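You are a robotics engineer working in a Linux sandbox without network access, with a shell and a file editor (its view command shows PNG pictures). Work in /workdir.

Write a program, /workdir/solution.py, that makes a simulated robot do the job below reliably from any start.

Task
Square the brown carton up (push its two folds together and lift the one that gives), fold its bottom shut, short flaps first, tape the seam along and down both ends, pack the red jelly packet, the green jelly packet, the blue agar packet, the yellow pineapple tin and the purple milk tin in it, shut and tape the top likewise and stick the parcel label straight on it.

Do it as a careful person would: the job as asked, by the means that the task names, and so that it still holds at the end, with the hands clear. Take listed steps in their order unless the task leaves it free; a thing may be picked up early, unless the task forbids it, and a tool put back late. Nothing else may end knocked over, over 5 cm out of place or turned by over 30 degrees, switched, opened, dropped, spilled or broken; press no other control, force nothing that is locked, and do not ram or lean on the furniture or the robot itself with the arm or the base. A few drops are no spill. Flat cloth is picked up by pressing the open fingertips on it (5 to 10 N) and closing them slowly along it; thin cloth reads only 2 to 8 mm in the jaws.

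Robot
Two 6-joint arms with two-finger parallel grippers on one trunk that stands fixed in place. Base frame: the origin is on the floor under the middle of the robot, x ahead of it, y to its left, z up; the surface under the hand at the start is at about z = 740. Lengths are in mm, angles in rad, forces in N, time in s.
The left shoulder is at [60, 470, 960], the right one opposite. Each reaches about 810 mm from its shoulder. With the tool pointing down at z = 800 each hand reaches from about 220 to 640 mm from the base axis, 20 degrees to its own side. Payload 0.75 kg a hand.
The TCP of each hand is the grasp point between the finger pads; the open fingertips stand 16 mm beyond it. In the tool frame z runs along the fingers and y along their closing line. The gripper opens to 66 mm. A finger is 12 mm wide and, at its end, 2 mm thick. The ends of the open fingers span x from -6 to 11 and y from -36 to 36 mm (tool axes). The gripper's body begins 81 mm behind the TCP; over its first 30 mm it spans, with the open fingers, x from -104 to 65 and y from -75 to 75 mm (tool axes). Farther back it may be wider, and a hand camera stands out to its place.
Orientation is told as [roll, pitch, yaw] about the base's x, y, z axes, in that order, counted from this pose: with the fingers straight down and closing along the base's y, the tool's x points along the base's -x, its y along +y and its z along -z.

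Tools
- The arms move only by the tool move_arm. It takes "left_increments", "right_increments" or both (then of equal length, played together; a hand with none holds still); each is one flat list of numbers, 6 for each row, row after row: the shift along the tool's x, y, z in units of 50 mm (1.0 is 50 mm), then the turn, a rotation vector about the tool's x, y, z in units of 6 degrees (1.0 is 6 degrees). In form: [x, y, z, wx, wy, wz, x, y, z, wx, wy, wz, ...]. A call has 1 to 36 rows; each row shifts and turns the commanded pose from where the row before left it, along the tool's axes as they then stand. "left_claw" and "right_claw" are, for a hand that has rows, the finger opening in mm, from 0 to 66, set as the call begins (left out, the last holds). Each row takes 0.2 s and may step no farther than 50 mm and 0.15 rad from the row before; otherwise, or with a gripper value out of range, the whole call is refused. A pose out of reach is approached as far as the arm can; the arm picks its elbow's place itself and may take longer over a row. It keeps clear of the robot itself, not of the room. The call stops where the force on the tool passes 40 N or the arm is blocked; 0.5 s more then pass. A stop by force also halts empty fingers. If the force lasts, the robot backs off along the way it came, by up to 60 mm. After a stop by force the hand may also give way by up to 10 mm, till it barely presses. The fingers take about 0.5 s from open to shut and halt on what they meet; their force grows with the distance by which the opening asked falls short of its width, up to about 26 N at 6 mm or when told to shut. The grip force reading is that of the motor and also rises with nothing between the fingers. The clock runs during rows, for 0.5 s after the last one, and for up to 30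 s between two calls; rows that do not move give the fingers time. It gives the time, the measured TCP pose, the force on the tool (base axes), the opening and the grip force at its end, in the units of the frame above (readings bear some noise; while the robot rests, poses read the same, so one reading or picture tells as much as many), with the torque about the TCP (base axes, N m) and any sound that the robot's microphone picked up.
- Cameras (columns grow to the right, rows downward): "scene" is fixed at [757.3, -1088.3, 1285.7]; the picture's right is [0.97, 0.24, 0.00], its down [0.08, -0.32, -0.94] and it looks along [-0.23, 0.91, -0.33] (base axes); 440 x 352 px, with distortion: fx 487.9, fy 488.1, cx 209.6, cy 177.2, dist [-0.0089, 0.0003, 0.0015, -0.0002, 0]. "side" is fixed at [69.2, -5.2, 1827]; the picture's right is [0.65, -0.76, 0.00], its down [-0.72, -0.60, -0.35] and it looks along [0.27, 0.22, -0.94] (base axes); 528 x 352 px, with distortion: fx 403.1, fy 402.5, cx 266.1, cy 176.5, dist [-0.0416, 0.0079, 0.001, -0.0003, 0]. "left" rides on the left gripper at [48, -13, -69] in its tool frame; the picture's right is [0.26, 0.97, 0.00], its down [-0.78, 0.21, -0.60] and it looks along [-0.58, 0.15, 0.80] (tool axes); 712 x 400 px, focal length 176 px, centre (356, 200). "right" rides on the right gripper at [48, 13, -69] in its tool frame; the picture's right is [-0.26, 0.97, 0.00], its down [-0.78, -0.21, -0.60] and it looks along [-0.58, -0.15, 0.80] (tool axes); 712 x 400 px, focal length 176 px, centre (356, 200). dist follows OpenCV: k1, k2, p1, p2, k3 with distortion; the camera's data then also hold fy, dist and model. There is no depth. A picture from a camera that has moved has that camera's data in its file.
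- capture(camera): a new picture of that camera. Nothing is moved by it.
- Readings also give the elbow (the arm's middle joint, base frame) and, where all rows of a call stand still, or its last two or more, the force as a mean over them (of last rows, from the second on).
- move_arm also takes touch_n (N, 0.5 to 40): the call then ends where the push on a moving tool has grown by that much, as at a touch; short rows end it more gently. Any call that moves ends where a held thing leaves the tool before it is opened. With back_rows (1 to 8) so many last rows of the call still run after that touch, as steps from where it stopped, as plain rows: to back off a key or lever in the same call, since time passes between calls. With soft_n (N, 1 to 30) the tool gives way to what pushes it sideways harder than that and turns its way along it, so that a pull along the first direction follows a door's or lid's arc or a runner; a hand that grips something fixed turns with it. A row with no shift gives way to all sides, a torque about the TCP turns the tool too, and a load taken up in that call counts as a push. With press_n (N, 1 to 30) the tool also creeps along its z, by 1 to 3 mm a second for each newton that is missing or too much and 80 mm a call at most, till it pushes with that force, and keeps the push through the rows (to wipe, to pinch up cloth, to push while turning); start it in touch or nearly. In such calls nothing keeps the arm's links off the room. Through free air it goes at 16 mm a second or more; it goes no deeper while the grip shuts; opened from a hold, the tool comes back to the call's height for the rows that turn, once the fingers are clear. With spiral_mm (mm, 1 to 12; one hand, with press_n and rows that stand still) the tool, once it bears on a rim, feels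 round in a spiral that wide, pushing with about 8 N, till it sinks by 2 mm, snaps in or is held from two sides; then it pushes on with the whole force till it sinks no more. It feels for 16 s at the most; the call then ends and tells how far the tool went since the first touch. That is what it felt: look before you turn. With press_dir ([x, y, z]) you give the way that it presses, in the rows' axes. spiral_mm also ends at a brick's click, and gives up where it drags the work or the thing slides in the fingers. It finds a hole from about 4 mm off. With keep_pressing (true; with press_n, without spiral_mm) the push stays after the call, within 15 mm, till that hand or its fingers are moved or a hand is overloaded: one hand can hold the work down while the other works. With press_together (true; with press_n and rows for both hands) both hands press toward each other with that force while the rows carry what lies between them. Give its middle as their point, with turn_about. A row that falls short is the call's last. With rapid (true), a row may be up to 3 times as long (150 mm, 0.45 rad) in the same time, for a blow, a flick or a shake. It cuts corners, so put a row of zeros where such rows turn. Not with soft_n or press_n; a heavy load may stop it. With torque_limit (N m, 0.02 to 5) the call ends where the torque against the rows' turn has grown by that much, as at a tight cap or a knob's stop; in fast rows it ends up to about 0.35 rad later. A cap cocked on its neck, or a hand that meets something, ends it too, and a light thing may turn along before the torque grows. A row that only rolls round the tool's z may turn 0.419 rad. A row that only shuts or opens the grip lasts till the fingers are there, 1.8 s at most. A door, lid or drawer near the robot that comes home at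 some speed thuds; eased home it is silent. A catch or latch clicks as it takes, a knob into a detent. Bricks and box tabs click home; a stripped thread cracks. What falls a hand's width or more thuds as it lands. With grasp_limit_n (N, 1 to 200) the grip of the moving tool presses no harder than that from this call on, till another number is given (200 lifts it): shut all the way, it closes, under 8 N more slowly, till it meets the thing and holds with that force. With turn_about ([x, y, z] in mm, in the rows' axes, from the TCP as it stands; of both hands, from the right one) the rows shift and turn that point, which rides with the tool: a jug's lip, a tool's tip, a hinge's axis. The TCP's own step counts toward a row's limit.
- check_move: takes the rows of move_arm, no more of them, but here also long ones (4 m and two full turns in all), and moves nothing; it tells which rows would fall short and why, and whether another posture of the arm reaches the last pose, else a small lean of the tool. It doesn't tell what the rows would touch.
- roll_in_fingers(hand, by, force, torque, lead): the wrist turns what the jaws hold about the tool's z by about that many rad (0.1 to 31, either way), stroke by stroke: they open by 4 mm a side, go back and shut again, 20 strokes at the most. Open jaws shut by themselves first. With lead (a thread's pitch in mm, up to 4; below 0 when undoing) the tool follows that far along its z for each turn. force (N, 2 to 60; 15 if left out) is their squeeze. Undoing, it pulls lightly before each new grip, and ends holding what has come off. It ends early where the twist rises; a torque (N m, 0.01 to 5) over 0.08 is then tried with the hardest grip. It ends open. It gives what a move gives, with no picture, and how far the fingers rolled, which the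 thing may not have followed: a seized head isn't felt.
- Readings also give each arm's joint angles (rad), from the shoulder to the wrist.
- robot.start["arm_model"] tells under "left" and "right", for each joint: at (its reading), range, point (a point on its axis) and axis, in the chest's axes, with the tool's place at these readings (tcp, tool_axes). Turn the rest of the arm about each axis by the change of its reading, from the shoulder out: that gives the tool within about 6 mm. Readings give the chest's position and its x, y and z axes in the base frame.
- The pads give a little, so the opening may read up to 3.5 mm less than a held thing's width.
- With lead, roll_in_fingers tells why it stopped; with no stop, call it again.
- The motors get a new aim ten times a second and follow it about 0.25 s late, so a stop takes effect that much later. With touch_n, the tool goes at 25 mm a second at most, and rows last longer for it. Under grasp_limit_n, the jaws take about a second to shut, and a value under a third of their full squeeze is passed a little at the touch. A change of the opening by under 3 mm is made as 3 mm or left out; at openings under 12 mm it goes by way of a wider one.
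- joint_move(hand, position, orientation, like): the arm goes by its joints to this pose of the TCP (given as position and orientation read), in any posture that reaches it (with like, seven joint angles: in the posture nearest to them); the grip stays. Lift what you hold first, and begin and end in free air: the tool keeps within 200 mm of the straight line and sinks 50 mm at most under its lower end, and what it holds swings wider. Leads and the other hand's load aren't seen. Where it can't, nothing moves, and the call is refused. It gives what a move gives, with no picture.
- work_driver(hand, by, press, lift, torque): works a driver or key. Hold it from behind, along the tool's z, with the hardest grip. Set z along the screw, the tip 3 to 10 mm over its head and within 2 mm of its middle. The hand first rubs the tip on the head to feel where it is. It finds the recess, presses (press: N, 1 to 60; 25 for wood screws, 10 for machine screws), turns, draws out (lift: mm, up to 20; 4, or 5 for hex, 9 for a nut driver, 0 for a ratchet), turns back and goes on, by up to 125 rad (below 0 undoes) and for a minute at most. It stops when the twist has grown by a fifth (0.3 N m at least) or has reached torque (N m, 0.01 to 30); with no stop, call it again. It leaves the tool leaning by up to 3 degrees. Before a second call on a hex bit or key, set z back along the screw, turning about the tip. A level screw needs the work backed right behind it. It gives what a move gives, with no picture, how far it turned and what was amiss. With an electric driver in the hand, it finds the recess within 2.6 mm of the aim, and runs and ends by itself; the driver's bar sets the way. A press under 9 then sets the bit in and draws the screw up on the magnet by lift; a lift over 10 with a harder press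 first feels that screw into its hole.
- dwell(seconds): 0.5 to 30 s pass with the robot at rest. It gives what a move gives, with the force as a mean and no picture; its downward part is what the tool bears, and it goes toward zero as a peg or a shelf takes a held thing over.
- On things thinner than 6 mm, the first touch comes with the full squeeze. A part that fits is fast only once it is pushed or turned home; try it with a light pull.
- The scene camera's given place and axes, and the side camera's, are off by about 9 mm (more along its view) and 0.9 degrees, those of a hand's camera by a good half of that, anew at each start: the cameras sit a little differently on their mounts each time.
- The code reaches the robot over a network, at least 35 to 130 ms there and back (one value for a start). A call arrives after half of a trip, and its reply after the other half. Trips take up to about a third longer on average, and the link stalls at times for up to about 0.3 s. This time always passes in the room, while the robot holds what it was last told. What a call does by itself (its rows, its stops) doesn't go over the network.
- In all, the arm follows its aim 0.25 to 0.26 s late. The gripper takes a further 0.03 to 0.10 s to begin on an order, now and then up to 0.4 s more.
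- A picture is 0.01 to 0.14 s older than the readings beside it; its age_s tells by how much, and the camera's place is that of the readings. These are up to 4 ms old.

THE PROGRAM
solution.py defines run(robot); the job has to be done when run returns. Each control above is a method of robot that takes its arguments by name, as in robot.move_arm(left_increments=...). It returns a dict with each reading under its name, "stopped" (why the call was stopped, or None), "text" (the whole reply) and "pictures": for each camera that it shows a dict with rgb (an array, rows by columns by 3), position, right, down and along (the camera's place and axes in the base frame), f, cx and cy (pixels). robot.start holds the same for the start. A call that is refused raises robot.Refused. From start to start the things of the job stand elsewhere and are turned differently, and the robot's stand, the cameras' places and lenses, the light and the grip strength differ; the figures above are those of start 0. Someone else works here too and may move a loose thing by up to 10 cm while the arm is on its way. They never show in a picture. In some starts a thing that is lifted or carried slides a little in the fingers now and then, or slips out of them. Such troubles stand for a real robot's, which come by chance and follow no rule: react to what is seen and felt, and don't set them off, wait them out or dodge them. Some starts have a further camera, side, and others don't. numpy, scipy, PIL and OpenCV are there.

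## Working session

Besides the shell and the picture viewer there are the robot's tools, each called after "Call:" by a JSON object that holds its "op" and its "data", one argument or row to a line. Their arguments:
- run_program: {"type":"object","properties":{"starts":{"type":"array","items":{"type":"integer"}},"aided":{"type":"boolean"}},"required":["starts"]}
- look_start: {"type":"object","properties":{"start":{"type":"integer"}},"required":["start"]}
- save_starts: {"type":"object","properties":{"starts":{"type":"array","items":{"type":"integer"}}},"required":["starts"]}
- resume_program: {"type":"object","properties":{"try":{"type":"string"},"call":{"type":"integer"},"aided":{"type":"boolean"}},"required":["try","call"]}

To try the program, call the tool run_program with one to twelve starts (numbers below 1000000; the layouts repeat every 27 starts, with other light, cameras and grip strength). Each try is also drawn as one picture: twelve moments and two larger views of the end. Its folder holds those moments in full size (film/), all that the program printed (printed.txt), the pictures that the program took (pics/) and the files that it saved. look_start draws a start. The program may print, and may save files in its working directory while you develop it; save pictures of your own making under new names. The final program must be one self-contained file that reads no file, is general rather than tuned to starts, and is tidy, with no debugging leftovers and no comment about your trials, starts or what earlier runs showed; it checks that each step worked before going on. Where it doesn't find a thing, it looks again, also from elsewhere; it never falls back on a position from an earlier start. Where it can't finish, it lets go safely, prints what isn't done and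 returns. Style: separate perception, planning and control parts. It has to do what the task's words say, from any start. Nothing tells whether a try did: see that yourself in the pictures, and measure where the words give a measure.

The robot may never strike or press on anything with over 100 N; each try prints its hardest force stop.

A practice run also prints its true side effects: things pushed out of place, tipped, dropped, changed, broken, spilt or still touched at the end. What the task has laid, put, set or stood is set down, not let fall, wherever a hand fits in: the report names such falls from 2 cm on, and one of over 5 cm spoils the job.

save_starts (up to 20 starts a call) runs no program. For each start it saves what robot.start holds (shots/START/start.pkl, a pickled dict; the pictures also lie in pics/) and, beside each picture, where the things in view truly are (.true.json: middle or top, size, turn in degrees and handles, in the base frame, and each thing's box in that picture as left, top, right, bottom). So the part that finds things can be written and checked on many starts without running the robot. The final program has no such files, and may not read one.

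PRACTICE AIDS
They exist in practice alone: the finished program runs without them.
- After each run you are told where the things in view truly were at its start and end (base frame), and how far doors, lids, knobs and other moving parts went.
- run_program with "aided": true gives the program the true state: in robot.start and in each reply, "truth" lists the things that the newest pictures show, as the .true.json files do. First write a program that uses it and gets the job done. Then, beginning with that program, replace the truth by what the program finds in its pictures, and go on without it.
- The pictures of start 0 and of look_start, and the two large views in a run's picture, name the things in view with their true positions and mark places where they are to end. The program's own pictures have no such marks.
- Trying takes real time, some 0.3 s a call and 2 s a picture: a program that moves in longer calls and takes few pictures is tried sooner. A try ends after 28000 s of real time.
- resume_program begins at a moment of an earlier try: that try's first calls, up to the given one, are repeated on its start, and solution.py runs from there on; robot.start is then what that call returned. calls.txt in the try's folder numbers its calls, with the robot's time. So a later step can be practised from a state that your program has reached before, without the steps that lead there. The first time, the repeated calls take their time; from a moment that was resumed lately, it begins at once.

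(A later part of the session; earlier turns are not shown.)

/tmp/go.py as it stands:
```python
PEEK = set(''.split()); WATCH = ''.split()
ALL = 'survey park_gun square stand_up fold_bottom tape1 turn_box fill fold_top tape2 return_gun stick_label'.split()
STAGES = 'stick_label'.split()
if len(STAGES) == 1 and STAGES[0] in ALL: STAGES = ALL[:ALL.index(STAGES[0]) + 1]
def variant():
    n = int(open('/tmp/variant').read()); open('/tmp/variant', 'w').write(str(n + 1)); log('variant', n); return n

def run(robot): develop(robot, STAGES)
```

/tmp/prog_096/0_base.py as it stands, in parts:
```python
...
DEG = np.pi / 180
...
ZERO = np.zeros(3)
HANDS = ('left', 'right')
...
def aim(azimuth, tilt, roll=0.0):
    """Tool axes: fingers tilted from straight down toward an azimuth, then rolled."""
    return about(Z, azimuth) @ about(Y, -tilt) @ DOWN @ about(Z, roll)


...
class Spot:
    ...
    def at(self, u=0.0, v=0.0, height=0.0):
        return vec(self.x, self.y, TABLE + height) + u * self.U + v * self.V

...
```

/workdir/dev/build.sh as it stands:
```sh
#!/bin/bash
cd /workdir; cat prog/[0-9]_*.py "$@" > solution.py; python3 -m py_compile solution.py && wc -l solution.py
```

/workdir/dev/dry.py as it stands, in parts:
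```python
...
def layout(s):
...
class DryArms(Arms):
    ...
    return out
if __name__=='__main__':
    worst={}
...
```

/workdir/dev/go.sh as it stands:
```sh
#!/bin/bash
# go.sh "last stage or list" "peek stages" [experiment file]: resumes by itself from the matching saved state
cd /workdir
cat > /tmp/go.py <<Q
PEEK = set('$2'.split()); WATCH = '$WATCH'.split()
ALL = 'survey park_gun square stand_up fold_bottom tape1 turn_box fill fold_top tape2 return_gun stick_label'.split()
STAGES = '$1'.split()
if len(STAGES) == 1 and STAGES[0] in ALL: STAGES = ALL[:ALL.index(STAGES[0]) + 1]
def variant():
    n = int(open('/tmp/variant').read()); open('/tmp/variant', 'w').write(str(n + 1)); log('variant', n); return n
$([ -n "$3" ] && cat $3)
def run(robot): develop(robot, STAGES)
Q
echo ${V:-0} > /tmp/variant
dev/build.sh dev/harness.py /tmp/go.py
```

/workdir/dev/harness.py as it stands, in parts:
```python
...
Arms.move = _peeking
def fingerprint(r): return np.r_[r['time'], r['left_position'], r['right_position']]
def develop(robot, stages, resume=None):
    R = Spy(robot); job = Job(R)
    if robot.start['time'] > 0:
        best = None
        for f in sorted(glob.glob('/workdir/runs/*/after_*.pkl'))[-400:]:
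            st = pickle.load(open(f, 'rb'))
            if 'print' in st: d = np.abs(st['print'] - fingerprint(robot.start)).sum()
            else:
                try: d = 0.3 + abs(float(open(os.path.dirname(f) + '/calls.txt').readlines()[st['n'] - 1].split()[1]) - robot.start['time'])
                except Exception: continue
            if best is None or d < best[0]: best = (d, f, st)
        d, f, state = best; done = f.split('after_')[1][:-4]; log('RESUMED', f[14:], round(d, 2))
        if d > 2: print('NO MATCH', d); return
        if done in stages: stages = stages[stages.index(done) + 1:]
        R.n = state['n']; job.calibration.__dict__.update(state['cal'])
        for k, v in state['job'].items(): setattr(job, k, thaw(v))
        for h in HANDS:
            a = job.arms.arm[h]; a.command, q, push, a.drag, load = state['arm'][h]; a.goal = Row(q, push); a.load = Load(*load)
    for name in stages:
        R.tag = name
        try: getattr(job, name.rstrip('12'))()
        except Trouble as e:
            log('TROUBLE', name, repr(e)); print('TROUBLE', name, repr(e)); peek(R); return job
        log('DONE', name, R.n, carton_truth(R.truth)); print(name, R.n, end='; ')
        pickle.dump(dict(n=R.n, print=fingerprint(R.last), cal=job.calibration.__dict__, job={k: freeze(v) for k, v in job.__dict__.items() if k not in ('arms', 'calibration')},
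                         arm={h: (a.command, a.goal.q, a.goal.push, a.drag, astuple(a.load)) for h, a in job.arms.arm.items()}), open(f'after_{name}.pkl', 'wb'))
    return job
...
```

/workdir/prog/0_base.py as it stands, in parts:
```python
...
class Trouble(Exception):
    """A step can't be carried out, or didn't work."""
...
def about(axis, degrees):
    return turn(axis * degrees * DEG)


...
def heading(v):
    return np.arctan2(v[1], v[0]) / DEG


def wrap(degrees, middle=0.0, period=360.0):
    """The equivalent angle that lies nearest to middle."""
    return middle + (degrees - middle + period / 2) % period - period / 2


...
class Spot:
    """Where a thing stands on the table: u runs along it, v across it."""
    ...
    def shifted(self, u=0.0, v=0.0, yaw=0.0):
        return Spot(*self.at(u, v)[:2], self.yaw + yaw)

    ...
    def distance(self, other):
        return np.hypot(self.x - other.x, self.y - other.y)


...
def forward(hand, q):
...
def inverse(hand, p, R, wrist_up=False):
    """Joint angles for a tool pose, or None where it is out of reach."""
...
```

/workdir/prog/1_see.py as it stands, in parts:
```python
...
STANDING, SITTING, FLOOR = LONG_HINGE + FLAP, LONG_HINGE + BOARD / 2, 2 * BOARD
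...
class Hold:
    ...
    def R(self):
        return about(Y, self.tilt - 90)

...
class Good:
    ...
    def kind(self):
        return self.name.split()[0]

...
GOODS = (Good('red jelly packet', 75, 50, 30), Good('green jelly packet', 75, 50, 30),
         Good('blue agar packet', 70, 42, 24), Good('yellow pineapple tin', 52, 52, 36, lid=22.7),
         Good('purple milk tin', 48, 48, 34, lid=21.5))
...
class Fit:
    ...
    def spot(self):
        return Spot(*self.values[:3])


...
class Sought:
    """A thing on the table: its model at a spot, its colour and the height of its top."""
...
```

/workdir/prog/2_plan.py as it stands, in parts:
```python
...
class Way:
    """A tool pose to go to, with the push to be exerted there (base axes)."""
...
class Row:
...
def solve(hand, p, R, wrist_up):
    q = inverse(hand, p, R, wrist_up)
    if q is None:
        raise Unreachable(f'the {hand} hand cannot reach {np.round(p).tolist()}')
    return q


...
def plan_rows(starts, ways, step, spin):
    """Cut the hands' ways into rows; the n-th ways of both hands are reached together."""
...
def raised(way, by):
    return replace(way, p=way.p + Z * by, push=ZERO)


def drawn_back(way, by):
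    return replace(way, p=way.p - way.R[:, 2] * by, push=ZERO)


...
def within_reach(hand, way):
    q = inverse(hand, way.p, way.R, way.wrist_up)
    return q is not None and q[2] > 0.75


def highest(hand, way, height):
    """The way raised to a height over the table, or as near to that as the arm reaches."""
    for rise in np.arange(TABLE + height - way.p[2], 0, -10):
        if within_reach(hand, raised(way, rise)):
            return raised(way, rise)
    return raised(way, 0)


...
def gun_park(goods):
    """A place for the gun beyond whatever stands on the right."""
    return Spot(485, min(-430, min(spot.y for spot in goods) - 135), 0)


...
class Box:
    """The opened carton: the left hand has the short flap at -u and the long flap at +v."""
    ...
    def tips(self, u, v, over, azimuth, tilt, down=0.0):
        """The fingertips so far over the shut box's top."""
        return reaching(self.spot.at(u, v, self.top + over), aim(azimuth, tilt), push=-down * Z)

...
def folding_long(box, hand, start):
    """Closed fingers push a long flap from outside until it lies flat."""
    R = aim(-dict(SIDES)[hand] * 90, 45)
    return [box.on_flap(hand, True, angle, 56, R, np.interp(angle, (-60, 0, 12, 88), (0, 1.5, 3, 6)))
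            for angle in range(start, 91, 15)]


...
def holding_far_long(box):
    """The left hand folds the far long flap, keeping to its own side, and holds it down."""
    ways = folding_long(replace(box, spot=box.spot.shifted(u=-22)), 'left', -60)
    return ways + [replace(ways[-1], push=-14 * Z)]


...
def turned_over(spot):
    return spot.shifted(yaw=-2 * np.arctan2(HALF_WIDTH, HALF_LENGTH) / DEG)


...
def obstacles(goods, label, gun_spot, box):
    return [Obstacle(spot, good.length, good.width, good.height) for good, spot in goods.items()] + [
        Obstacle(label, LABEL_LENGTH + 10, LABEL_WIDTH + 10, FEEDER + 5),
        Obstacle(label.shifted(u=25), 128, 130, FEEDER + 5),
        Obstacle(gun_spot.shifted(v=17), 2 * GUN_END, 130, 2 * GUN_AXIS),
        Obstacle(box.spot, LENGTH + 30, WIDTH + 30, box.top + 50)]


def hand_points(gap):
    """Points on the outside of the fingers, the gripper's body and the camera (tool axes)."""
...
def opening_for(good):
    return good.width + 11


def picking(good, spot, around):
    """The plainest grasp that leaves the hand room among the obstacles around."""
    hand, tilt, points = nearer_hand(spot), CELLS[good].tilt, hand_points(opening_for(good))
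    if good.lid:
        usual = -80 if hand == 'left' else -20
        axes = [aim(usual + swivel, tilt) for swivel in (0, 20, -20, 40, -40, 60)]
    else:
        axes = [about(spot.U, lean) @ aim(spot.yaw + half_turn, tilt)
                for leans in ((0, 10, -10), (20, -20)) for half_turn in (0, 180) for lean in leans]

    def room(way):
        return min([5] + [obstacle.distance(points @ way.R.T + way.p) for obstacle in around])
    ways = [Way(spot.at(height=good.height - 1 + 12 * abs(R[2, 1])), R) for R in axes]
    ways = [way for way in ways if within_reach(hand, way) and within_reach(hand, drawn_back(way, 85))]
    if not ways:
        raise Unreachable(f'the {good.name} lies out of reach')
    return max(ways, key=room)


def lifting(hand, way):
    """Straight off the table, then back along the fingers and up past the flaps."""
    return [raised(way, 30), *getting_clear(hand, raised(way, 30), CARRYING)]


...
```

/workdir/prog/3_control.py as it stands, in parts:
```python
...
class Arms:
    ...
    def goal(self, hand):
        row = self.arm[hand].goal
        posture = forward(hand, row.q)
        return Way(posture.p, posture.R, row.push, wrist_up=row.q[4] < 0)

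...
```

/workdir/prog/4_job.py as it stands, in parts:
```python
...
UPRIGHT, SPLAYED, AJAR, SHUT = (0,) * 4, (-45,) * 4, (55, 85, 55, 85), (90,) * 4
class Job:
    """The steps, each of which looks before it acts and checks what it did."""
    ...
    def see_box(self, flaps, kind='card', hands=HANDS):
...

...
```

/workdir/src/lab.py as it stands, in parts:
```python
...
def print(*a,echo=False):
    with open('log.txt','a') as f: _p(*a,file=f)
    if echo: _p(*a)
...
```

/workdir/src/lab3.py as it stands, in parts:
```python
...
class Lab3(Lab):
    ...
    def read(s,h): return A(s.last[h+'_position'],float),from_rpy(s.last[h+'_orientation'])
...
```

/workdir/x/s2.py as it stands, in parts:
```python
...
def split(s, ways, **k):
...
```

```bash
                arms.move(letting_out(place), step=8)
                self.carton, self.shear = place, 80
            for hand in HANDS:
                arms.carry(hand)

        def done():
            self.see_lying()
            return self.shear > 55
        arms, place = self.arms, tube_place(self.goods.values(), self.label)
        self.repeat('the carton does not open', act, done, 2 * TRIES)

    def pinch_flaps(self):
        self.arms.stay(HANDS, 7, claw=0, grip=LIGHT)
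        log('   pinch', [self.arms.gap(h) for h in HANDS])

    def stand_up(self):
        def act(number):
            if number:
                self.see_lying()
                if self.shear < 55:
                    self.square()
            tube = self.carton.shifted(u=WIDTH / 2 * cos(self.shear))
            ways = to_lying_flaps(tube)
            arms.travel(ways[0], 260, claw=40)
            arms.move(both(ways[1:-1]))
            arms.move(ways[-1], step=10)
            self.pinch_flaps()
            arms.move(tumbling(tube, STOOD_UP), step=15)
            arms.move(pinch(STOOD_UP, STANDING - 2, tilt=-25), step=5)
            arms.stay(HANDS, 4, claw=20)
            self.box = Box(STOOD_UP, STANDING)
            self.carry_box()
        arms, self.box = self.arms, Box(STOOD_UP, STANDING)
        self.repeat('the carton does not stand', act, lambda: self.sees_box(UPRIGHT))

    # ---- The opened box ----------------------------------------------------------------

    def sees_box(self, flaps, kind='card', hands=HANDS):
        """Look for the box with its upper flaps at about these angles; update its place and theirs."""
        box = self.box
        top = box.top + FLAP * max(0, cos(min(np.abs(flaps))))

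        def glances(number):
            return {hand: way for hand, way in box_glance(box.spot, top, number).items() if hand in hands}
        found = self.search(lambda views: find_box(views, box.spot, box.middle, flaps, kind), glances, top + 45)
        if found:
            self.box, self.flaps = replace(box, spot=found.spot), found.values[4:]
        return bool(found)

    def see_box(self, flaps, kind='card', hands=HANDS):
        if not self.sees_box(flaps, kind, hands):
            raise Trouble('the box is not to be found')

    def carry_box(self):
        """The fingers stand open astride the upright short flaps: take the box to the work place."""
        arms, start, middle = self.arms, self.box.spot, self.box.middle
        arms.move(pinch(start, middle))
        self.pinch_flaps()
        arms.move(carrying(start, WORK, middle), step=10)
        self.box = Box(WORK, middle)
        arms.move(pinch(WORK, middle - 2), step=5)
        arms.stay(HANDS, 4, claw=30)
        arms.move(pinch(WORK, middle + 45))

    def centre_box(self):
        def act(number):
            self.arms.travel(pinch(self.box.spot, self.box.middle + 50), self.box.top + 120, claw=44)
            self.carry_box()

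        def centred():
            return self.box.spot.distance(WORK) < 18 and abs(self.box.spot.yaw - WORK.yaw) < 6
        if not centred():
            self.repeat('the box cannot be brought to the work place', act,
                        lambda: self.sees_box(UPRIGHT) and centred())

    def fold_bottom(self):
        def short_flaps(number):
            arms.travel({hand: ways[0] for hand, ways in self.box.straddling(OVER_SHORT_FLAP).items()}, 255, claw=OPEN)
            arms.move(self.box.straddling(SHORT_FLAP_IN), step=12)
            arms.stay(HANDS, 11, claw=0, grip=LIGHT)
            arms.stay(HANDS, 4, claw=50)
            arms.move(self.box.straddling(OFF_SHORT_FLAP), step=15)

        def short_flaps_down():
            self.see_box((0, 90, 0, 90))
            return min(self.flaps[1::2]) > 74

        def long_flaps(number):
            outside = {hand: outside_long(self.box, hand, 100, 56) for hand in HANDS}
            arms.travel({hand: ways[0] for hand, ways in outside.items()}, 270, claw=4)
            arms.move(outside, step=15)
            arms.move({hand: folding_long(self.box, hand, 0) for hand in HANDS}, step=7)
            self.let_long_flaps_go()
        arms = self.arms
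        self.centre_box()
        self.repeat('the short flaps do not stay down', short_flaps, short_flaps_down)
        self.repeat('the long flaps do not fold', long_flaps, self.long_flaps_folded)

    def let_long_flaps_go(self):
        self.arms.wait(5)
        self.arms.move({hand: off_long(self.box, hand) for hand in HANDS}, step=10)

    def long_flaps_folded(self):
        self.see_box(AJAR)
        return min(self.flaps[::2]) > 38

    # ---- Taping ------------------------------------------------------------------------

    def take_gun(self):
        """Pick the gun up and see how it lies in the fingers."""
        arms = self.arms
        self.see_gun()
        if not self.flipped or self.gun.distance(self.gun_place) > 60:
            self.turn_gun_over(True, self.gun_place)
        self.grasp_gun(TAPE_GRIP)
        taking = gun_taking(self.gun)
        arms.move({'right': taking[1:-1]}, step=15)
        arms.stay(['right'], 3, claw=0, grip=FIRM)
        arms.move({'right': taking[-1]}, step=15)
        arms.carry('right', Load(GUN_WEIGHT, GUN_MIDDLE))
        self.set_down = self.rescue_gun
        arms.move({'right': [raised(taking[-1], 40), gun_upright(self.gun), SHOWING_GUN]}, step=20, hold=1)
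        self.hold = self.search(lambda views: find_hold(views, arms.pose('right')), gun_glance, 290, TRIES)
        if not self.holds_gun() or not self.hold or not fit_to_tape(self.hold):
            raise Mishap('the gun lies badly in the fingers')
        arms.carry('right', Load(GUN_WEIGHT, GUN_MIDDLE, self.hold.roller))

    def put_gun_down(self):
        taking = gun_taking(self.gun_place)
        self.arms.move({'right': [gun_upright(self.gun_place), raised(taking[-1], 40), taking[-1]]}, step=20)
        self.lower_gun(taking[-2::-1], self.gun_place, True)

    def rescue_gun(self):
        arms = self.arms
        if self.holds_gun():
            arms.move({'left': getting_clear('left', arms.goal('left'), 290)}, step=15)
            arms.move({'right': highest('right', arms.goal('right'), self.box.top + 230)}, step=15)
            self.put_gun_down()

    def draw_tape(self):
        arms, box = self.arms, self.box

        def roll(states, **options):
            arms.move({'right': rolling(box, self.hold, states)}, **options)
        arms.travel({'left': landing(box)[0]}, box.top + 100, claw=OPEN)
        arms.move({'left': landing(box)[1:]}, step=6, spin=3.5)
        roll(to_first_end(box))
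        roll(AT_FIRST_END, step=5, hold=3)
        roll(UP_FIRST_END, step=6)
        roll(ONTO_SEAM, step=4, hold=2)
        roll(SEAM_START, step=7)
        arms.move({'left': making_way(box)}, step=10)
        roll(ALONG_SEAM, step=7)
        arms.move({'left': steadying(box)[:2]}, step=15)
        arms.move({'left': steadying(box)[2:]}, step=4)
        roll(DOWN_SECOND_END, step=5)
        roll(CUTTING, step=5, spin=3)
        roll(OFF_SECOND_END, step=15)
        arms.move({'left': steadying(box)[1::-1]}, step=12)

    def tape(self):
        def act(number):
            self.take_gun()
            self.see_box(self.flaps, 'taped card' if number else 'card', ['left'])
            self.draw_tape()
            self.put_gun_down()

        def done():
            self.see_box(SHUT, 'taped card')
            box, views = self.box, self.views

            def taped(more):
                views.extend(more)
                return seam_is_taped(views, box.spot, box.top) and ends_are_taped(views, box.spot, box.top)
            return self.search(taped, lambda n: end_glances(box, n), box.top + 45, 2)
        self.repeat('the tape does not hold', act, done, TRIES + 1)

    # ---- Turning the box over and filling it -------------------------------------------

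    def turn_box(self):
        def act(number):
            spot = self.box.spot
            ways = to_corners(spot)
            arms.travel(ways[0], 240, claw=OPEN)
            arms.move(both(ways[1:4]), spin=8)
            arms.move(both(ways[4:]), step=10)
            arms.move(by_corners(spot, STANDING, 0, 35, squeeze=12), hold=2)
            arms.move(turning_over(spot, WORK))
            self.box = Box(turned_over(WORK), SITTING)
            arms.move(by_corners(WORK, SITTING - 2, 180, -35, squeeze=12), step=5)
            arms.move(both(off_corners(WORK)[:2]), step=7)
            arms.move(off_corners(WORK)[2])

        def done():
            self.see_box(UPRIGHT if self.box.middle == SITTING else SHUT, 'taped card')
            unturned = Box(self.box.spot, STANDING)
            turned = not shows_tape(self.views, unturned.spot, unturned.top)
            self.box = replace(unturned, middle=SITTING) if turned else unturned
            return turned
        arms = self.arms
        self.repeat('the box does not turn over', act, done)
        self.centre_box()

    def splay(self):
        def act(number):
            for long in (False, True):
                ways = splaying(self.box, long)
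                arms.travel({hand: w[0] for hand, w in ways.items()}, 200, claw=4)
                arms.move({hand: w[1:-1] for hand, w in ways.items()}, step=8, hold=5)
                arms.move({hand: w[-1] for hand, w in ways.items()}, step=15)

        def done():
            self.see_box(SPLAYED)
            return max(self.flaps) < -20
        arms = self.arms
        self.repeat('the flaps do not stay out of the way', act, done)

    def see_good(self, good):
        def glances(spot, number):
            way = picking(good, spot, [])
            return {nearer_hand(spot): glance(way.p, way.R, (0, 0, 85), number)}
        self.goods[good] = self.close_in(sought_good(good), lambda views, spot: find_good(views, good, spot),
                                         glances, self.goods[good], CARRYING)

    def pack(self, good):
        def act(number):
            self.see_good(good)
            spot = self.goods[good]
            hand = nearer_hand(spot)
            arms.rest(*(other for other in HANDS if other != hand))
            others = {other: place for other, place in self.goods.items() if other != good}
            way = picking(good, spot, obstacles(others, self.label, self.gun, self.box))
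            arms.travel({hand: drawn_back(way, 55)}, 120, claw=opening_for(good))
            arms.move({hand: way}, step=12)
            arms.stay([hand], 8, claw=0, grip=GENTLE)
            if not holds(hand):
                raise Mishap('the fingers missed')
            arms.carry(hand, Load(1))
            self.set_down = lambda: holds(hand) and carry(hand, way)
            arms.move({hand: lifting(hand, way)}, step=30)
            carry(hand, packing(self.box, good))

        def carry(hand, way):
            arms.move({hand: over_the_top(hand, arms.goal(hand), raised(way, 50), CARRYING)}, step=30, spin=7)
            arms.move({hand: way}, step=10)
            self.set_down = None
            arms.carry(hand)
            arms.stay([hand], 3, claw=good.width + 6)
            arms.move({hand: [drawn_back(way, 30), highest(hand, way, 190)]}, step=20)

        def holds(hand):
            return -5 < arms.gap(hand) - good.width < 4

        def done():
            self.see_box(SPLAYED, hands=[nearer_hand(self.goods[good])])
            return shows_in_box(self.views, good, self.box.spot)
        arms = self.arms
        self.repeat(f'the {good.name} cannot be packed', act, done, 2 * TRIES)
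        del self.goods[good]

    def fill(self):
        self.splay()
        for good in GOODS:
            self.pack(good)

    def fold_top(self):
        def act(number):
            box = self.box
            short = folding_short(box)
            arms.travel({hand: ways[0] for hand, ways in short.items()}, 210, claw=4)
            arms.move({hand: ways[1] for hand, ways in short.items()})
            arms.move({hand: ways[2:] for hand, ways in short.items()}, step=10, hold=10)
            arms.move(off_short(box), step=15)
            arms.move({'right': bridging(box)[:2]}, claw=OPEN)
            arms.move({'right': bridging(box)[2:]}, step=8)
            arms.move({'left': to_far_long(box)}, step=20)
            arms.move({'left': holding_far_long(box)}, step=8)
            arms.move({'right': off_bridge(box)}, step=15)
            arms.move({'right': outside_long(box, 'right', 165, 20)[1]}, claw=4)
            arms.move({'right': folding_long(box, 'right', -60)}, step=8)
            self.let_long_flaps_go()
        arms = self.arms
        self.see_box(SPLAYED)
        self.repeat('the flaps do not fold', act, self.long_flaps_folded)

    # ---- The label ---------------------------------------------------------------------

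    def see_label(self):
        def glances(spot, number):
            return {'left': glance(spot.at(height=FEEDER), aim(spot.yaw, 30), (0, 0, 90), number)}
        self.label = self.close_in(sought_label(), sought_label().find, glances, self.label, 220)

    def stick_label(self):
        def act(number):
            box = self.box
            self.see_label()
            peel, lay = peeling(self.label), laying_label(box)
            arms.move({'left': [raised(peel[0], 60), peel[0]]}, claw=24)
            arms.move({'left': peel[1]}, step=8)
            arms.stay(['left'], 8, claw=0, grip=FIRM)
            arms.move({'left': peel[2:]}, step=7)
            arms.move({'left': lay[0], 'right': ready_to_dab(box)}, claw={'right': 44})
            arms.move({'left': lay[1:5]}, step=5)
            arms.move({'right': raised(dabbing(box, 28)[0], 45)})
            arms.move({'right': dabbing(box, 28)}, step=5)
            arms.move({'left': lay[5]}, claw=12, hold=3)
            arms.move({'left': lay[6:]}, step=8)
            arms.move({'right': dabbing(box, -28)}, step=5)
            arms.shift('right', 100 * Z)

        def done():
            box = self.box
            self.stuck = self.search(lambda views: sought_label(box.top).find(views, box.spot),
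                                     lambda n: {'right': box_glance(box.spot, box.top, n)['right']}, box.top + 100)
            return self.stuck
        arms = self.arms
        self.see_box(SHUT, 'taped card')
        arms.rest('right')
        self.repeat('the label is not on the box', act, done)
        arms.rest(*HANDS)
        log('   label', self.box.spot.local(self.stuck.at()), self.stuck.yaw - self.box.spot.yaw)
        if abs(wrap(self.stuck.yaw - self.box.spot.yaw, 0, 180)) > 10:
            raise Trouble('the label sticks askew')


def run(robot):
    job = Job(robot)
    steps = job.steps()
    for number, (name, step) in enumerate(steps):
        try:
            step()
        except Trouble as trouble:
            job.let_go()
            print(f'Could not {name}: {trouble}.')
            print('Not done:', '; '.join(name for name, _ in steps[number:]) + '.')
            return
    print('The box is packed, taped and labelled.')
E
python3 - <<'E'
def sub(f,a,b):
    s=open(f).read(); assert s.count(a)==1,(f,a,s.count(a)); open(f,'w').write(s.replace(a,b))
S,P='/workdir/prog/1_see.py','/workdir/prog/2_plan.py'
sub(P,'''def tumbling(''','''def to_lying_flaps(tube):
    """From the robot's side onto the short flaps of the lying carton."""
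    high, near, there = (pinch(spot, HALF_WIDTH, 0, tilt) for spot, tilt in
                         ((tube.shifted(v=-50), 30), (tube, 55), (tube, 65)))
    return [{hand: raised(drawn_back(high[hand], 15), 140) for hand in HANDS},
            {hand: drawn_back(near[hand], 45) for hand in HANDS},
            {hand: drawn_back(there[hand], 25) for hand in HANDS}, there]


def tumbling(''')
sub(P,'WORK = Spot(405, 0, -48)','STOOD_UP, WORK = Spot(393, 0, -90), Spot(405, 0, -48)')
sub(P,'''def turning_over(''','''def to_corners(spot):
    """The wrists wind up beforehand, so that they can make the half turn."""
    return ([by_corners(spot, STANDING + 100, 0, 35, 70, spin=spin) for spin in (0, 60, 120, 180)]
            + [by_corners(spot, STANDING, 0, 35, apart) for apart in (45, 4)])


def off_corners(spot):
    return [by_corners(spot, middle, 180, pitch, apart)
            for middle, pitch, apart in ((SITTING - 2, -35, 2), (SITTING + 13, -35, 50), (200, -45, 60))]


def turning_over(''')
sub(P,'''def gun_glance(''','''def fit_to_tape(hold):
    return abs(hold.tilt - USUAL_HOLD.tilt) < 7 and np.linalg.norm(hold.roller - USUAL_HOLD.roller) < 20


def gun_glance(''')
sub(P,'''def dabbing(''','''def ready_to_dab(box):
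    return box.tips(120, -100, 165, 60, 20)


def dabbing(''')
sub(S,'''def seam_is_taped(''','''def shows_tape(views, spot, top):
    """Whether the middle of a level face has the tape's colour."""
    points = np.array([spot.at(u, v, top) for u in range(-60, 61, 10) for v in (-10, 10)])
    tape = np.concatenate([value[shown] for value, shown in (view.colour_at('tape', points) for view in views)])
    return (tape > 0.5).sum() > len(tape) / 2


def seam_is_taped(''')
sub(S,"""    'robot':""","""    'tape': lambda a, b, light: (brownness(a, b, light, 6.0) - brownness(a, b, light, 2.2)) * ramp(light, 0.3, 0.5),
    'robot':""")
E
grep -h "fit card" runs/096_start1*/log.txt | awk '{print}' | head -0; for s in 100 106 112 117 122 128; do dev/lg.sh 96 $s 'stand_up|fold_bottom' | grep -E "fit|g[0-9]+/(8|9|1[0-9]) " | cut -c1-130; done
```

```text
#80 l [357 84 818] e[3 1 -1] F[-2 2 4] g3/11 | r [352 -128 817] e[1 2 -2] F[-1 -3 3] g3/12
#81 l [391 106 968] e[-2 -1 -3] F[-11 9 -4] g3/12 | r [391 -106 969] e[-2 1 -2] F[-11 -8 -3] g3/12
#82 l [393 106 960] e[0 -1 -1] F[9 -8 5] g3/12 | r [393 -107 960] e[0 0 -1] F[12 11 8] g3/12
#85 l [392 106 963] e[-1 -1 0] F[4 -7 -1] g3/12 | r [393 -106 963] e[0 0 0] F[6 8 0] g3/12
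#86 l [334 80 971] e[0 0 -2] F[-4 10 -2] g3/12 | r [476 -78 972] e[0 1 -1] F[-9 -6 -2] g3/12
#87 l [334 79 962] e[0 -1 1] F[2 -6 12] g3/12 | r [478 -78 965] e[1 2 4] F[-1 0 6] g3/11
   fit card [403  -1 -48  89   1   1   0   1] m0.78 n283 s0.6
#95 l [347 88 896] e[1 1 3] F[2 -4 2] g6/11 | r [488 -68 893] e[3 -2 -1] F[1 0 6] g6/19
   fit card [405   0 -48  89  -2 104   1  91] m0.90 n338 s0.5
   fit card [407   4 -47  88  52  86  53  85] m0.93 n338 s0.5
#80 l [371 -2 816] e[3 0 -2] F[-1 3 3] g3/12 | r [363 -214 818] e[1 2 0] F[-2 -2 5] g3/12
#81 l [392 106 968] e[-1 -1 -3] F[-11 9 -4] g3/11 | r [392 -106 969] e[-1 1 -2] F[-10 -8 -3] g3/12
#82 l [392 106 962] e[-1 -1 1] F[12 -10 10] g3/11 | r [393 -107 963] e[0 0 2] F[8 6 6] g3/12
#85 l [392 105 962] e[-1 -1 -1] F[5 -8 1] g3/12 | r [392 -106 963] e[-1 0 0] F[6 9 1] g3/11
#86 l [334 81 970] e[0 1 -3] F[-4 10 -2] g3/12 | r [476 -78 973] e[-1 2 0] F[-8 -8 -3] g3/12
#87 l [333 79 961] e[-1 -1 0] F[2 -4 8] g3/12 | r [476 -79 962] e[0 1 1] F[-1 0 4] g3/12
   fit card [403   0 -48  90   1   0   1   0] m0.88 n285 s0.6
#95 l [348 89 895] e[1 1 1] F[2 -6 3] g6/12 | r [486 -67 893] e[2 -1 0] F[1 2 6] g6/19
   fit card [402   0 -49  89  -1 103   0  94] m0.92 n344 s0.5
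   fit card [404   4 -47  87  51  87  53  85] m0.97 n346 s0.5
#79 l [369 -6 818] e[2 1 0] F[-1 5 3] g3/12 | r [366 -218 816] e[2 2 -2] F[-1 -2 3] g3/12
#80 l [391 106 968] e[-2 -1 -3] F[-12 9 -4] g3/12 | r [391 -107 967] e[-2 0 -4] F[-11 -10 -4] g3/12
#81 l [393 106 964] e[0 -1 3] F[9 -9 8] g3/12 | r [394 -107 961] e[1 0 0] F[6 5 4] g3/12
#84 l [392 108 963] e[-1 1 0] F[3 -4 1] g3/12 | r [393 -106 963] e[0 0 0] F[5 8 0] g3/12
#85 l [333 79 973] e[0 0 0] F[-4 9 -2] g3/12 | r [475 -80 972] e[-2 0 -1] F[-7 -7 -2] g3/12
#86 l [333 78 964] e[-1 -1 3] F[-2 4 6] g3/12 | r [477 -79 963] e[0 0 2] F[1 2 6] g3/12
   fit card [405   0 -47  89   0   0   0  -1] m0.94 n395 s0.5
#94 l [348 88 898] e[1 0 4] F[3 -5 4] g9/8 | r [488 -64 892] e[1 -1 -1] F[-6 -5 3] g7/20
   fit card [405   1 -48  88  -2  99  -1  88] m0.81 n366 s0.5
   fit card [406   2 -47  87  51  86  54  84] m0.95 n349 s0.5
#80 l [370 30 817] e[2 -1 -2] F[-2 5 3] g3/13 | r [369 -182 817] e[2 1 -1] F[-2 -1 2] g3/13
#81 l [391 105 968] e[-2 -2 -3] F[-12 10 -3] g3/14 | r [394 -107 968] e[1 0 -3] F[-12 -9 -4] g3/13
#82 l [392 105 962] e[-1 -2 1] F[11 -11 8] g3/14 | r [395 -108 958] e[2 -1 -3] F[12 10 5] g3/13
#85 l [393 106 964] e[0 -1 1] F[4 -6 0] g3/14 | r [394 -106 962] e[1 1 -1] F[3 6 0] g3/14
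#86 l [334 82 971] e[1 2 -2] F[-3 9 -3] g3/14 | r [474 -77 971] e[-3 2 -2] F[-8 -6 -3] g3/14
#87 l [334 79 964] e[1 -1 3] F[2 -4 10] g3/14 | r [476 -78 961] e[0 1 0] F[1 2 4] g3/14
   fit card [405   0 -47  89   1   0   2  -1] m0.89 n333 s0.5
#95 l [347 88 896] e[1 1 3] F[3 -7 1] g6/14 | r [490 -64 891] e[2 -1 -2] F[0 0 4] g6/20
   fit card [405   1 -48  88  -2 102  -1  97] m0.88 n327 s0.5
   fit card [406   3 -47  87  52  86  53  84] m0.93 n331 s0.5
#96 l [356 90 817] e[1 0 -2] F[-1 4 3] g3/13 | r [351 -120 817] e[2 3 -1] F[0 -3 3] g3/13
#97 l [390 105 967] e[-3 -2 -4] F[-12 10 -4] g3/13 | r [391 -104 968] e[-2 3 -3] F[-10 -8 -4] g3/13
#98 l [392 105 963] e[-1 -2 2] F[10 -10 10] g3/13 | r [391 -105 959] e[-2 2 -2] F[11 11 6] g3/13
#101 l [392 104 963] e[-1 -3 0] F[ 6 -10 0] g3/13 | r [391 -107 964] e[-2 0 1] F[6 10 0] g3/14
#102 l [332 79 972] e[-1 0 -1] F[-4 10 -2] g3/13 | r [473 -77 972] e[-3 2 -1] F[-8 -8 -2] g3/13
#103 l [334 78 962] e[0 -2 1] F[3 -6 11] g3/14 | r [476 -77 963] e[-1 2 2] F[3 2 7] g3/13
   fit card [403  -3 -48  89   1   2   0  -1] m0.84 n326 s0.6
#111 l [347 86 895] e[1 1 2] F[4 -7 1] g6/10 | r [487 -68 894] e[2 0 0] F[-3 -3 4] g6/19
   fit card [403  -1 -48  89   2 103   1  94] m0.70 n278 s0.6
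   fit card [402  -1 -47  88  52  86  52  85] m0.82 n317 s0.5
#82 l [368 93 817] e[3 2 -2] F[-2 3 2] g3/14 | r [360 -120 818] e[-1 3 -1] F[0 1 4] g3/15
#83 l [391 107 968] e[-2 0 -3] F[-12 10 -4] g3/13 | r [391 -105 967] e[-2 1 -4] F[-10 -9 -3] g3/16
#84 l [392 107 961] e[-1 0 0] F[12 -10 8] g3/13 | r [391 -105 962] e[-2 1 1] F[12 9 9] g3/16
#87 l [392 106 962] e[-1 0 -1] F[6 -7 1] g3/14 | r [392 -106 962] e[-1 1 -1] F[6 10 0] g3/13
#88 l [333 81 970] e[-1 2 -3] F[-5 9 -2] g3/14 | r [474 -79 972] e[-3 1 -1] F[-7 -7 -2] g3/14
#89 l [334 80 962] e[0 0 1] F[1 -4 9] g3/14 | r [476 -79 962] e[0 0 1] F[1 2 5] g3/14
   fit card [404  -1 -48  90   1   1   1   0] m0.93 n303 s0.5
#97 l [350 89 896] e[1 2 3] F[2 -4 0] g6/10 | r [488 -68 893] e[2 -1 -1] F[-3 -2 4] g6/19
   fit card [404   1 -50  88  -1  97  -1  94] m0.92 n330 s0.5
   fit card [405   2 -49  87  52  86  52  85] m0.95 n316 s0.5
```

```bash
cd /workdir && python3 - <<'E'
def sub(f,a,b):
    s=open(f).read(); assert s.count(a)==1,(f,a,s.count(a)); open(f,'w').write(s.replace(a,b))
J='prog/4_job.py'
sub(J,'''            self.see_box(UPRIGHT if self.box.middle == SITTING else SHUT, 'taped card')
            unturned = Box(self.box.spot, STANDING)
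            turned = not shows_tape(self.views, unturned.spot, unturned.top)
            self.box = replace(unturned, middle=SITTING) if turned else unturned
            return turned
''','''            """The outline is the same either way up, but the tape shows only on the shut side."""
            self.box = Box(self.box.spot, SITTING)
            self.see_box(UPRIGHT, 'taped card')
            return not shows_tape(self.views, self.box.spot, STANDING + SITTING)
''')
sub(J,"            self.box = Box(turned_over(WORK), SITTING)\n","            self.box = replace(self.box, spot=turned_over(WORK))\n")
sub('dev/harness.py',"('arms', 'calibration')","('arms', 'calibration', 'views', 'set_down')")
sub('dev/harness.py',"def fingerprint","""_lg = Job.let_go
def _let_go(s):
    import sys; log('   LETGO', repr(sys.exc_info()[1])[:100]); _lg(s)
Job.let_go = _let_go
def _watch(name):
    f = globals()[name]
    def g(*a, **k):
        r = f(*a, **k)
        if not r if name != 'shows_tape' else r: log('   CHECK', name, r)
        return r
    globals()[name] = g
for _n in 'shows_in_box seam_is_taped ends_are_taped shows_tape fit_to_tape'.split(): _watch(_n)
def fingerprint""")
E
cat > dev/dryjob.py <<'E'
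BEFORE='park_gun bring_carton square stand_up fold_bottom tape1 turn_box splay'.split()
def find_box(views,guess,middle,flaps=(0,0,0,0),*a,**k): return Fit(np.r_[astuple(guess),90,flaps],ZERO,1,99)
def find_lying(views,near,shear): return Fit(np.r_[astuple(near),shear],ZERO,1,99)
def find_gun(views,near,flipped): return near,flipped
Sought.find=lambda s,views,near:near
def best_fit(views,build,guesses,*a,**k): return Fit(np.array(list(guesses)[0],float),ZERO,1,99)
shows_in_box=seam_is_taped=ends_are_taped=lambda *a:True
shows_tape=lambda *a:False
class DryJob(Job):
    def __init__(s,L):
        globals()['Arms']=lambda r,c:DryArms(c); Job.__init__(s,None); s.__dict__.update(L); s.goods=dict(s.goods)
    def holds_gun(s): return True
    def span(s): return 360 if np.linalg.norm(s.arms.arm['left'].goal.push)<16 else 300
    def look(s,ways,height=0):
        try: return Job.look(s,ways,height)
        except Unreachable as e: print('   look:',s.arms.tag,e); raise
    def let_go(s): raise Trouble('let go: %r'%sys.exc_info()[1])
def find_good(views,good,near): return near
DryArms.gap=lambda s,h: s.fake
DryArms.fake=3
_pack=Job.pack
def pack(s,g): s.arms.fake=g.width; _pack(s,g); s.arms.fake=3
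Job.pack=pack
log=lambda *a:None
E
python3 dev/dry.py "park_gun square stand_up fold_bottom tape1 turn_box fill fold_top tape2 return_gun stick_label"
```

```text
6 fill let go: Unreachable('the left hand cannot reach [339.0, 293.0, 800.0]') [531, 525, 40]
('park_gun', 'r reach') 7 layout 13 line [177]
('square', 'l feeder') 14 layout 25 line [269, 38, 278]
('square', 'r purple') 11 layout 14 line [225, 240, 266, 38, 278]
('square', 'r platform') 4 layout 15 line [200, 38, 211, 263, 38, 278]
('stand_up', 'l reach') 4 layout 0 line [296, 38, 302]
('stand_up', 'l platform') -2 layout 6 line [294, 38, 302]
('stand_up', 'r reach') 4 layout 0 line [296, 38, 302]
('stand_up', 'r platform') -2 layout 7 line [294, 38, 302]
('fill', 'hands') 4 layout 0 line [476, 38, 483, 529]
('fill', 'l reach') 12 layout 0 line [511, 508, 38, 525, 531]
('fill', 'l feeder') -2 layout 1 line [501, 38, 525, 531]
('fill', 'l platform') 14 layout 23 line [501, 38, 525, 531]
('fill', 'r reach') 14 layout 1 line [511, 508, 38, 525, 531]
('fold_top', 'hands') 1 layout 0 line [544, 38, 551]
('stick_label', 'l platform') 0 layout 0 line [574, 38, 586]
calls 298 rows 2542
```

```bash
cd /workdir && cat > /tmp/c.py <<'E'
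import sys; sys.argv=['x']
exec(open('/workdir/dev/dry.py').read().split("if __name__")[0])
BX=[((-30,30),(-75,75),(-111,-81)),((-104,0),(-30,30),(-130,-85)),((30,65),(-35,35),(-110,-62)),((-35,35),(-35,35),(-220,-110))]
def pts(g):
    P=[np.stack(np.meshgrid(*[np.linspace(a,b,max(2,int((b-a)/10))) for a,b in bx]),-1).reshape(-1,3) for bx in BX]
    return np.vstack(P+[hand_points(g)])
def dist(PA,PB,g):
    L=(pts(g)@PA.R.T+PA.p-PB.p)@PB.R; out=[]
    for bx in BX:
        bx=np.array(bx,float); d=np.abs(L-bx.mean(1))-(bx[:,1]-bx[:,0])/2; out.append((np.linalg.norm(np.maximum(d,0),axis=1)+np.minimum(d.max(1),0)).min())
    return min(out)
def handsclear(job,tags):
    out={}
    for tag,n,q,claw in job.arms.trace:
        if tag not in tags: continue
        P={h:forward(h,q[h]) for h in HANDS}
        if np.linalg.norm(P['left'].p-P['right'].p)>350: continue
        d=min(dist(P['left'],P['right'],claw['left']),dist(P['right'],P['left'],claw['right']))
        k=(tag,n[0]); out[k]=min(out.get(k,999),d)
    return {k:round(v) for k,v in out.items() if v<40}
if __name__=='__main__':
  L=layout(0); job=DryJob(L); st="park_gun square stand_up fold_bottom tape1 turn_box fill fold_top tape2 return_gun stick_label".split()
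  for name in st: job.arms.tag=name; getattr(job,name.rstrip('12'))()
  print(handsclear(job,st))
  box=Box(Spot(403,15,-50),SITTING); l=folding_long(box,'left',-60)[-1]
  for k in (0,20,40,60,80):
    r=raised(box.tips(0,-35,-13,40,22),k); print('old',k,round(min(dist(l,r,4),dist(r,l,66))))
  for s in range(27):
    L=layout(s); out=[]
    for i,g in enumerate(GOODS):
        S=L['goods'][g]
        if not g.lid: S=replace(S,yaw=wrap(S.yaw,-90,180))
        ar=obstacles({o:L['goods'][o] for o in GOODS[i+1:]},L['label'],gun_park(L['goods'].values()),box)
        w=picking(g,S,ar); H=hand_points(opening_for(g))@w.R.T+w.p; ds=[o.distance(H) for o in ar]
        out.append('%s az%4d l%3d %3d@%d'%(g.kind[0],heading(-w.R[:,0]),np.arcsin(w.R[2,1])/DEG,min(ds),np.argmin(ds)-len(ds)))
    print('%2d'%s,' | '.join(out))
E
python3 /tmp/c.py; sed -n '476p;544p' prog/4_job.py
```

```text
{('fold_bottom', 360): 24, ('fold_bottom', 369): 27, ('fill', 475): 13, ('fill', 476): 14, ('fold_top', 542): 30, ('fold_top', 543): 37, ('fold_top', 544): 3, ('fold_top', 545): 9, ('fold_top', 547): 40, ('fold_top', 369): 36, ('stick_label', 575): 33}
old 0 -8
old 20 -13
old 40 -11
old 60 3
old 80 19
 0 r az -92 l  0  18@-6 | g az-109 l  9   6@-4 | b az -71 l  0  25@-4 | y az -80 l  0 115@-4 | p az -40 l  0   5@-2
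 1 r az -96 l  0  17@-6 | g az  80 l  0   5@-4 | b az -92 l-10   6@-4 | y az -80 l  0  94@-4 | p az -40 l  0   5@-2
 2 r az -70 l  0  14@-8 | g az  87 l  0   9@-3 | b az-100 l 20   7@-3 | y az -80 l  0  70@-4 | p az -40 l  0   5@-2
 3 r az-109 l  0  15@-8 | g az -94 l  0  29@-7 | b az -89 l  0  28@-6 | y az -80 l  0 134@-4 | p az -40 l  0   5@-2
 4 r az -79 l  0  12@-1 | g az-103 l  0  15@-1 | b az -68 l  0  35@-4 | y az -80 l  0  95@-1 | p az -40 l  0   5@-2
 5 r az -93 l  9   6@-8 | g az -89 l  0  16@-4 | b az -83 l  0  25@-4 | y az -80 l  0 117@-4 | p az -40 l  0   6@-2
 6 r az-102 l 20   5@-8 | g az -95 l 10  15@-4 | b az -75 l  0  41@-4 | y az -80 l  0 116@-3 | p az -40 l  0   5@-2
 7 r az -99 l  0  27@-6 | g az -92 l  0  14@-1 | b az -88 l  0  14@-6 | y az -80 l  0  87@-1 | p az -40 l  0   5@-2
 8 r az -96 l  0  11@-8 | g az 101 l-19   8@-4 | b az-104 l  0  30@-6 | y az -80 l  0 105@-3 | p az -40 l  0   5@-2
 9 r az -94 l  0  10@-8 | g az  96 l-20   6@-4 | b az -94 l  9   8@-4 | y az -80 l  0  86@-4 | p az -40 l  0   5@-2
10 r az -87 l  0   9@-1 | g az -98 l  9   3@-1 | b az-101 l 20   8@-4 | y az -80 l  0  83@-1 | p az -40 l  0   5@-2
11 r az -93 l  0  11@-8 | g az  97 l  0  20@-3 | b az-108 l 10  14@-4 | y az -80 l  0  94@-4 | p az -40 l  0   5@-2
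12 r az-103 l 10   8@-8 | g az  90 l  0  20@-3 | b az -89 l  0  18@-6 | y az -80 l  0 113@-4 | p az -40 l  0   5@-2
13 r az-103 l  0  12@-8 | g az  91 l-10  13@-4 | b az -77 l  0  20@-6 | y az -80 l  0 100@-4 | p az -20 l  0   6@-2
14 r az -89 l  0  17@-6 | g az -95 l  0  21@-6 | b az -93 l-10   7@-6 | y az -80 l  0 107@-4 | p az -40 l  0   5@-2
15 r az-102 l  0  17@-6 | g az -91 l 10   7@-3 | b az -81 l  0  12@-4 | y az -80 l  0  68@-4 | p az -40 l  0   5@-2
16 r az -85 l  0  15@-8 | g az -99 l  0   5@-4 | b az-121 l 10   8@-3 | y az -80 l  0 102@-4 | p az -40 l  0   9@-2
17 r az-104 l  0  17@-6 | g az -89 l  0   6@-4 | b az-105 l  0   9@-3 | y az -80 l  0  72@-4 | p az -40 l  0  10@-2
18 r az-110 l  0  11@-8 | g az -91 l 10  13@-4 | b az -67 l  0  20@-3 | y az -80 l  0  94@-4 | p az -20 l  0   9@-2
19 r az -85 l  0  14@-8 | g az  87 l  0   7@-4 | b az -84 l  0  16@-3 | y az -80 l  0  91@-4 | p az -40 l  0   5@-2
20 r az-107 l 10  10@-8 | g az -95 l 10  15@-4 | b az -72 l  0  13@-4 | y az -80 l  0 114@-4 | p az -40 l  0   5@-2
21 r az -77 l  0  10@-8 | g az  93 l  0  14@-3 | b az -95 l 19   8@-4 | y az -80 l  0  71@-4 | p az -40 l  0   5@-2
22 r az-108 l  0   8@-8 | g az -87 l  0  17@-1 | b az -99 l  0  40@-6 | y az -80 l  0  94@-1 | p az -40 l  0   5@-2
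23 r az -79 l  0  17@-6 | g az -86 l  0  17@-6 | b az -76 l  0  24@-6 | y az -80 l  0 104@-4 | p az -40 l  0   5@-2
24 r az -86 l  0  21@-6 | g az -87 l  0  11@-4 | b az -91 l -9   7@-6 | y az -80 l  0 109@-4 | p az -40 l  0   5@-2
25 r az -90 l  0  17@-6 | g az -99 l  0  13@-1 | b az -79 l-10   9@-6 | y az -80 l  0  82@-1 | p az -40 l  0   5@-2
26 r az-101 l  0   7@-8 | g az -80 l  0  13@-4 | b az-123 l  0  18@-6 | y az -80 l  0 129@-4 | p az -40 l  0   5@-2
                arms.move({hand: w[1:-1] for hand, w in ways.items()}, step=8, hold=5)
            arms.move({'left': holding_far_long(box)}, step=8)
```

```bash
cd /workdir && cat > /tmp/d.py <<'E'
__name__='x'; exec(open('/tmp/c.py').read())
box=Box(Spot(403,15,-50),SITTING)
for u in (-22,-32,-42):
  for t in (25,28):
    r=box.tips(0,-35,-13,40,t); ls=folding_long(replace(box,spot=box.spot.shifted(u=u)),'left',-60)
    print(u,t,[round(min(dist(l,r,4),dist(r,l,66))) for l in ls[-5:]])
L=layout(6); g=GOODS[0]; S=L['goods'][g]
for lean in (0,10,20):
  w=Way(S.at(height=33),about(S.U,lean)@aim(S.yaw,28))
  for ww in (w,raised(w,30),drawn_back(w,55),drawn_back(raised(w,30),50)): print(lean,ww.p,inverse('left',ww.p,ww.R))
E
python3 /tmp/d.py
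```

```text
-22 25 [46, 32, 19, 9, 2]
-22 28 [52, 38, 24, 14, 8]
-32 25 [49, 36, 25, 16, 10]
-32 28 [55, 41, 29, 21, 14]
-42 25 [54, 42, 32, 24, 17]
-42 28 [59, 47, 37, 28, 21]
0 [348. 277. 773.] [-0.33  0.39  2.27 -1.    0.56  2.16]
0 [348. 277. 803.] [-0.33  0.29  2.27 -0.88  0.62  2.02]
0 [348.9  302.81 821.56] [-0.25  0.22  2.29 -0.8   0.69  2.01]
0 [348.82 300.46 847.15] [-0.25  0.15  2.27 -0.73  0.75  1.9 ]
10 [348. 277. 773.] [-0.36  0.35  2.38 -1.38  0.42  2.58]
10 [348. 277. 803.] [-0.36  0.24  2.38 -1.15  0.45  2.33]
10 [340.47 303.1  820.82] [-0.28  0.15  2.43 -1.04  0.51  2.29]
10 [341.16 300.73 846.48] [-0.29  0.06  2.41 -0.9   0.56  2.12]
20 [348. 277. 773.] [-0.4   0.34  2.48 -2.03  0.38 -3.02]
20 [348. 277. 803.] [-0.4   0.22  2.48 -1.73  0.34  2.95]
20 [332.3  303.38 818.63] [-0.32  0.11  2.57 -1.57  0.38  2.86]
20 [333.73 300.99 844.48] [-0.33  0.01  2.54 -1.28  0.39  2.53]
```

```bash
cd /workdir && python3 - <<'E'
def sub(f,a,b):
    s=open(f).read(); assert s.count(a)==1,(f,a,s.count(a)); open(f,'w').write(s.replace(a,b))
P='prog/2_plan.py'
sub(P,'shifted(u=-22)','shifted(u=-33)')
sub(P,'''def highest(''','''def passable(hand, ways):
    """Whether the arm can follow these ways, from the first one on."""
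    try:
        plan_rows({hand: Row(solve(hand, ways[0].p, ways[0].R, False), ZERO)}, {hand: ways[1:]}, 10, 6)
    except Unreachable:
        return False
    return all(within_reach(hand, way) for way in ways)


def highest(''')
sub(P,"if within_reach(hand, way) and within_reach(hand, drawn_back(way, 85))]","if passable(hand, [drawn_back(way, 85), way, *lifting(hand, way)])]")
E
python3 dev/dry.py "park_gun square stand_up fold_bottom tape1 turn_box fill fold_top tape2 return_gun stick_label" | grep -v -E "square|stand_up"; WATCH="tin packet" dev/go.sh stick_label ""
```

```text
('park_gun', 'r reach') 7 layout 13 line [177]
('fill', 'hands') 4 layout 0 line [476, 38, 483, 529]
('fill', 'l reach') 12 layout 0 line [511, 508, 38, 525, 531]
('fill', 'l feeder') -2 layout 1 line [501, 38, 525, 531]
('fill', 'l platform') 14 layout 23 line [501, 38, 525, 531]
('fill', 'r reach') 14 layout 1 line [511, 508, 38, 525, 531]
('fold_top', 'hands') 12 layout 0 line [544, 38, 551]
('stick_label', 'l platform') 0 layout 0 line [574, 38, 586]
calls 298 rows 2544
2326 solution.py
```

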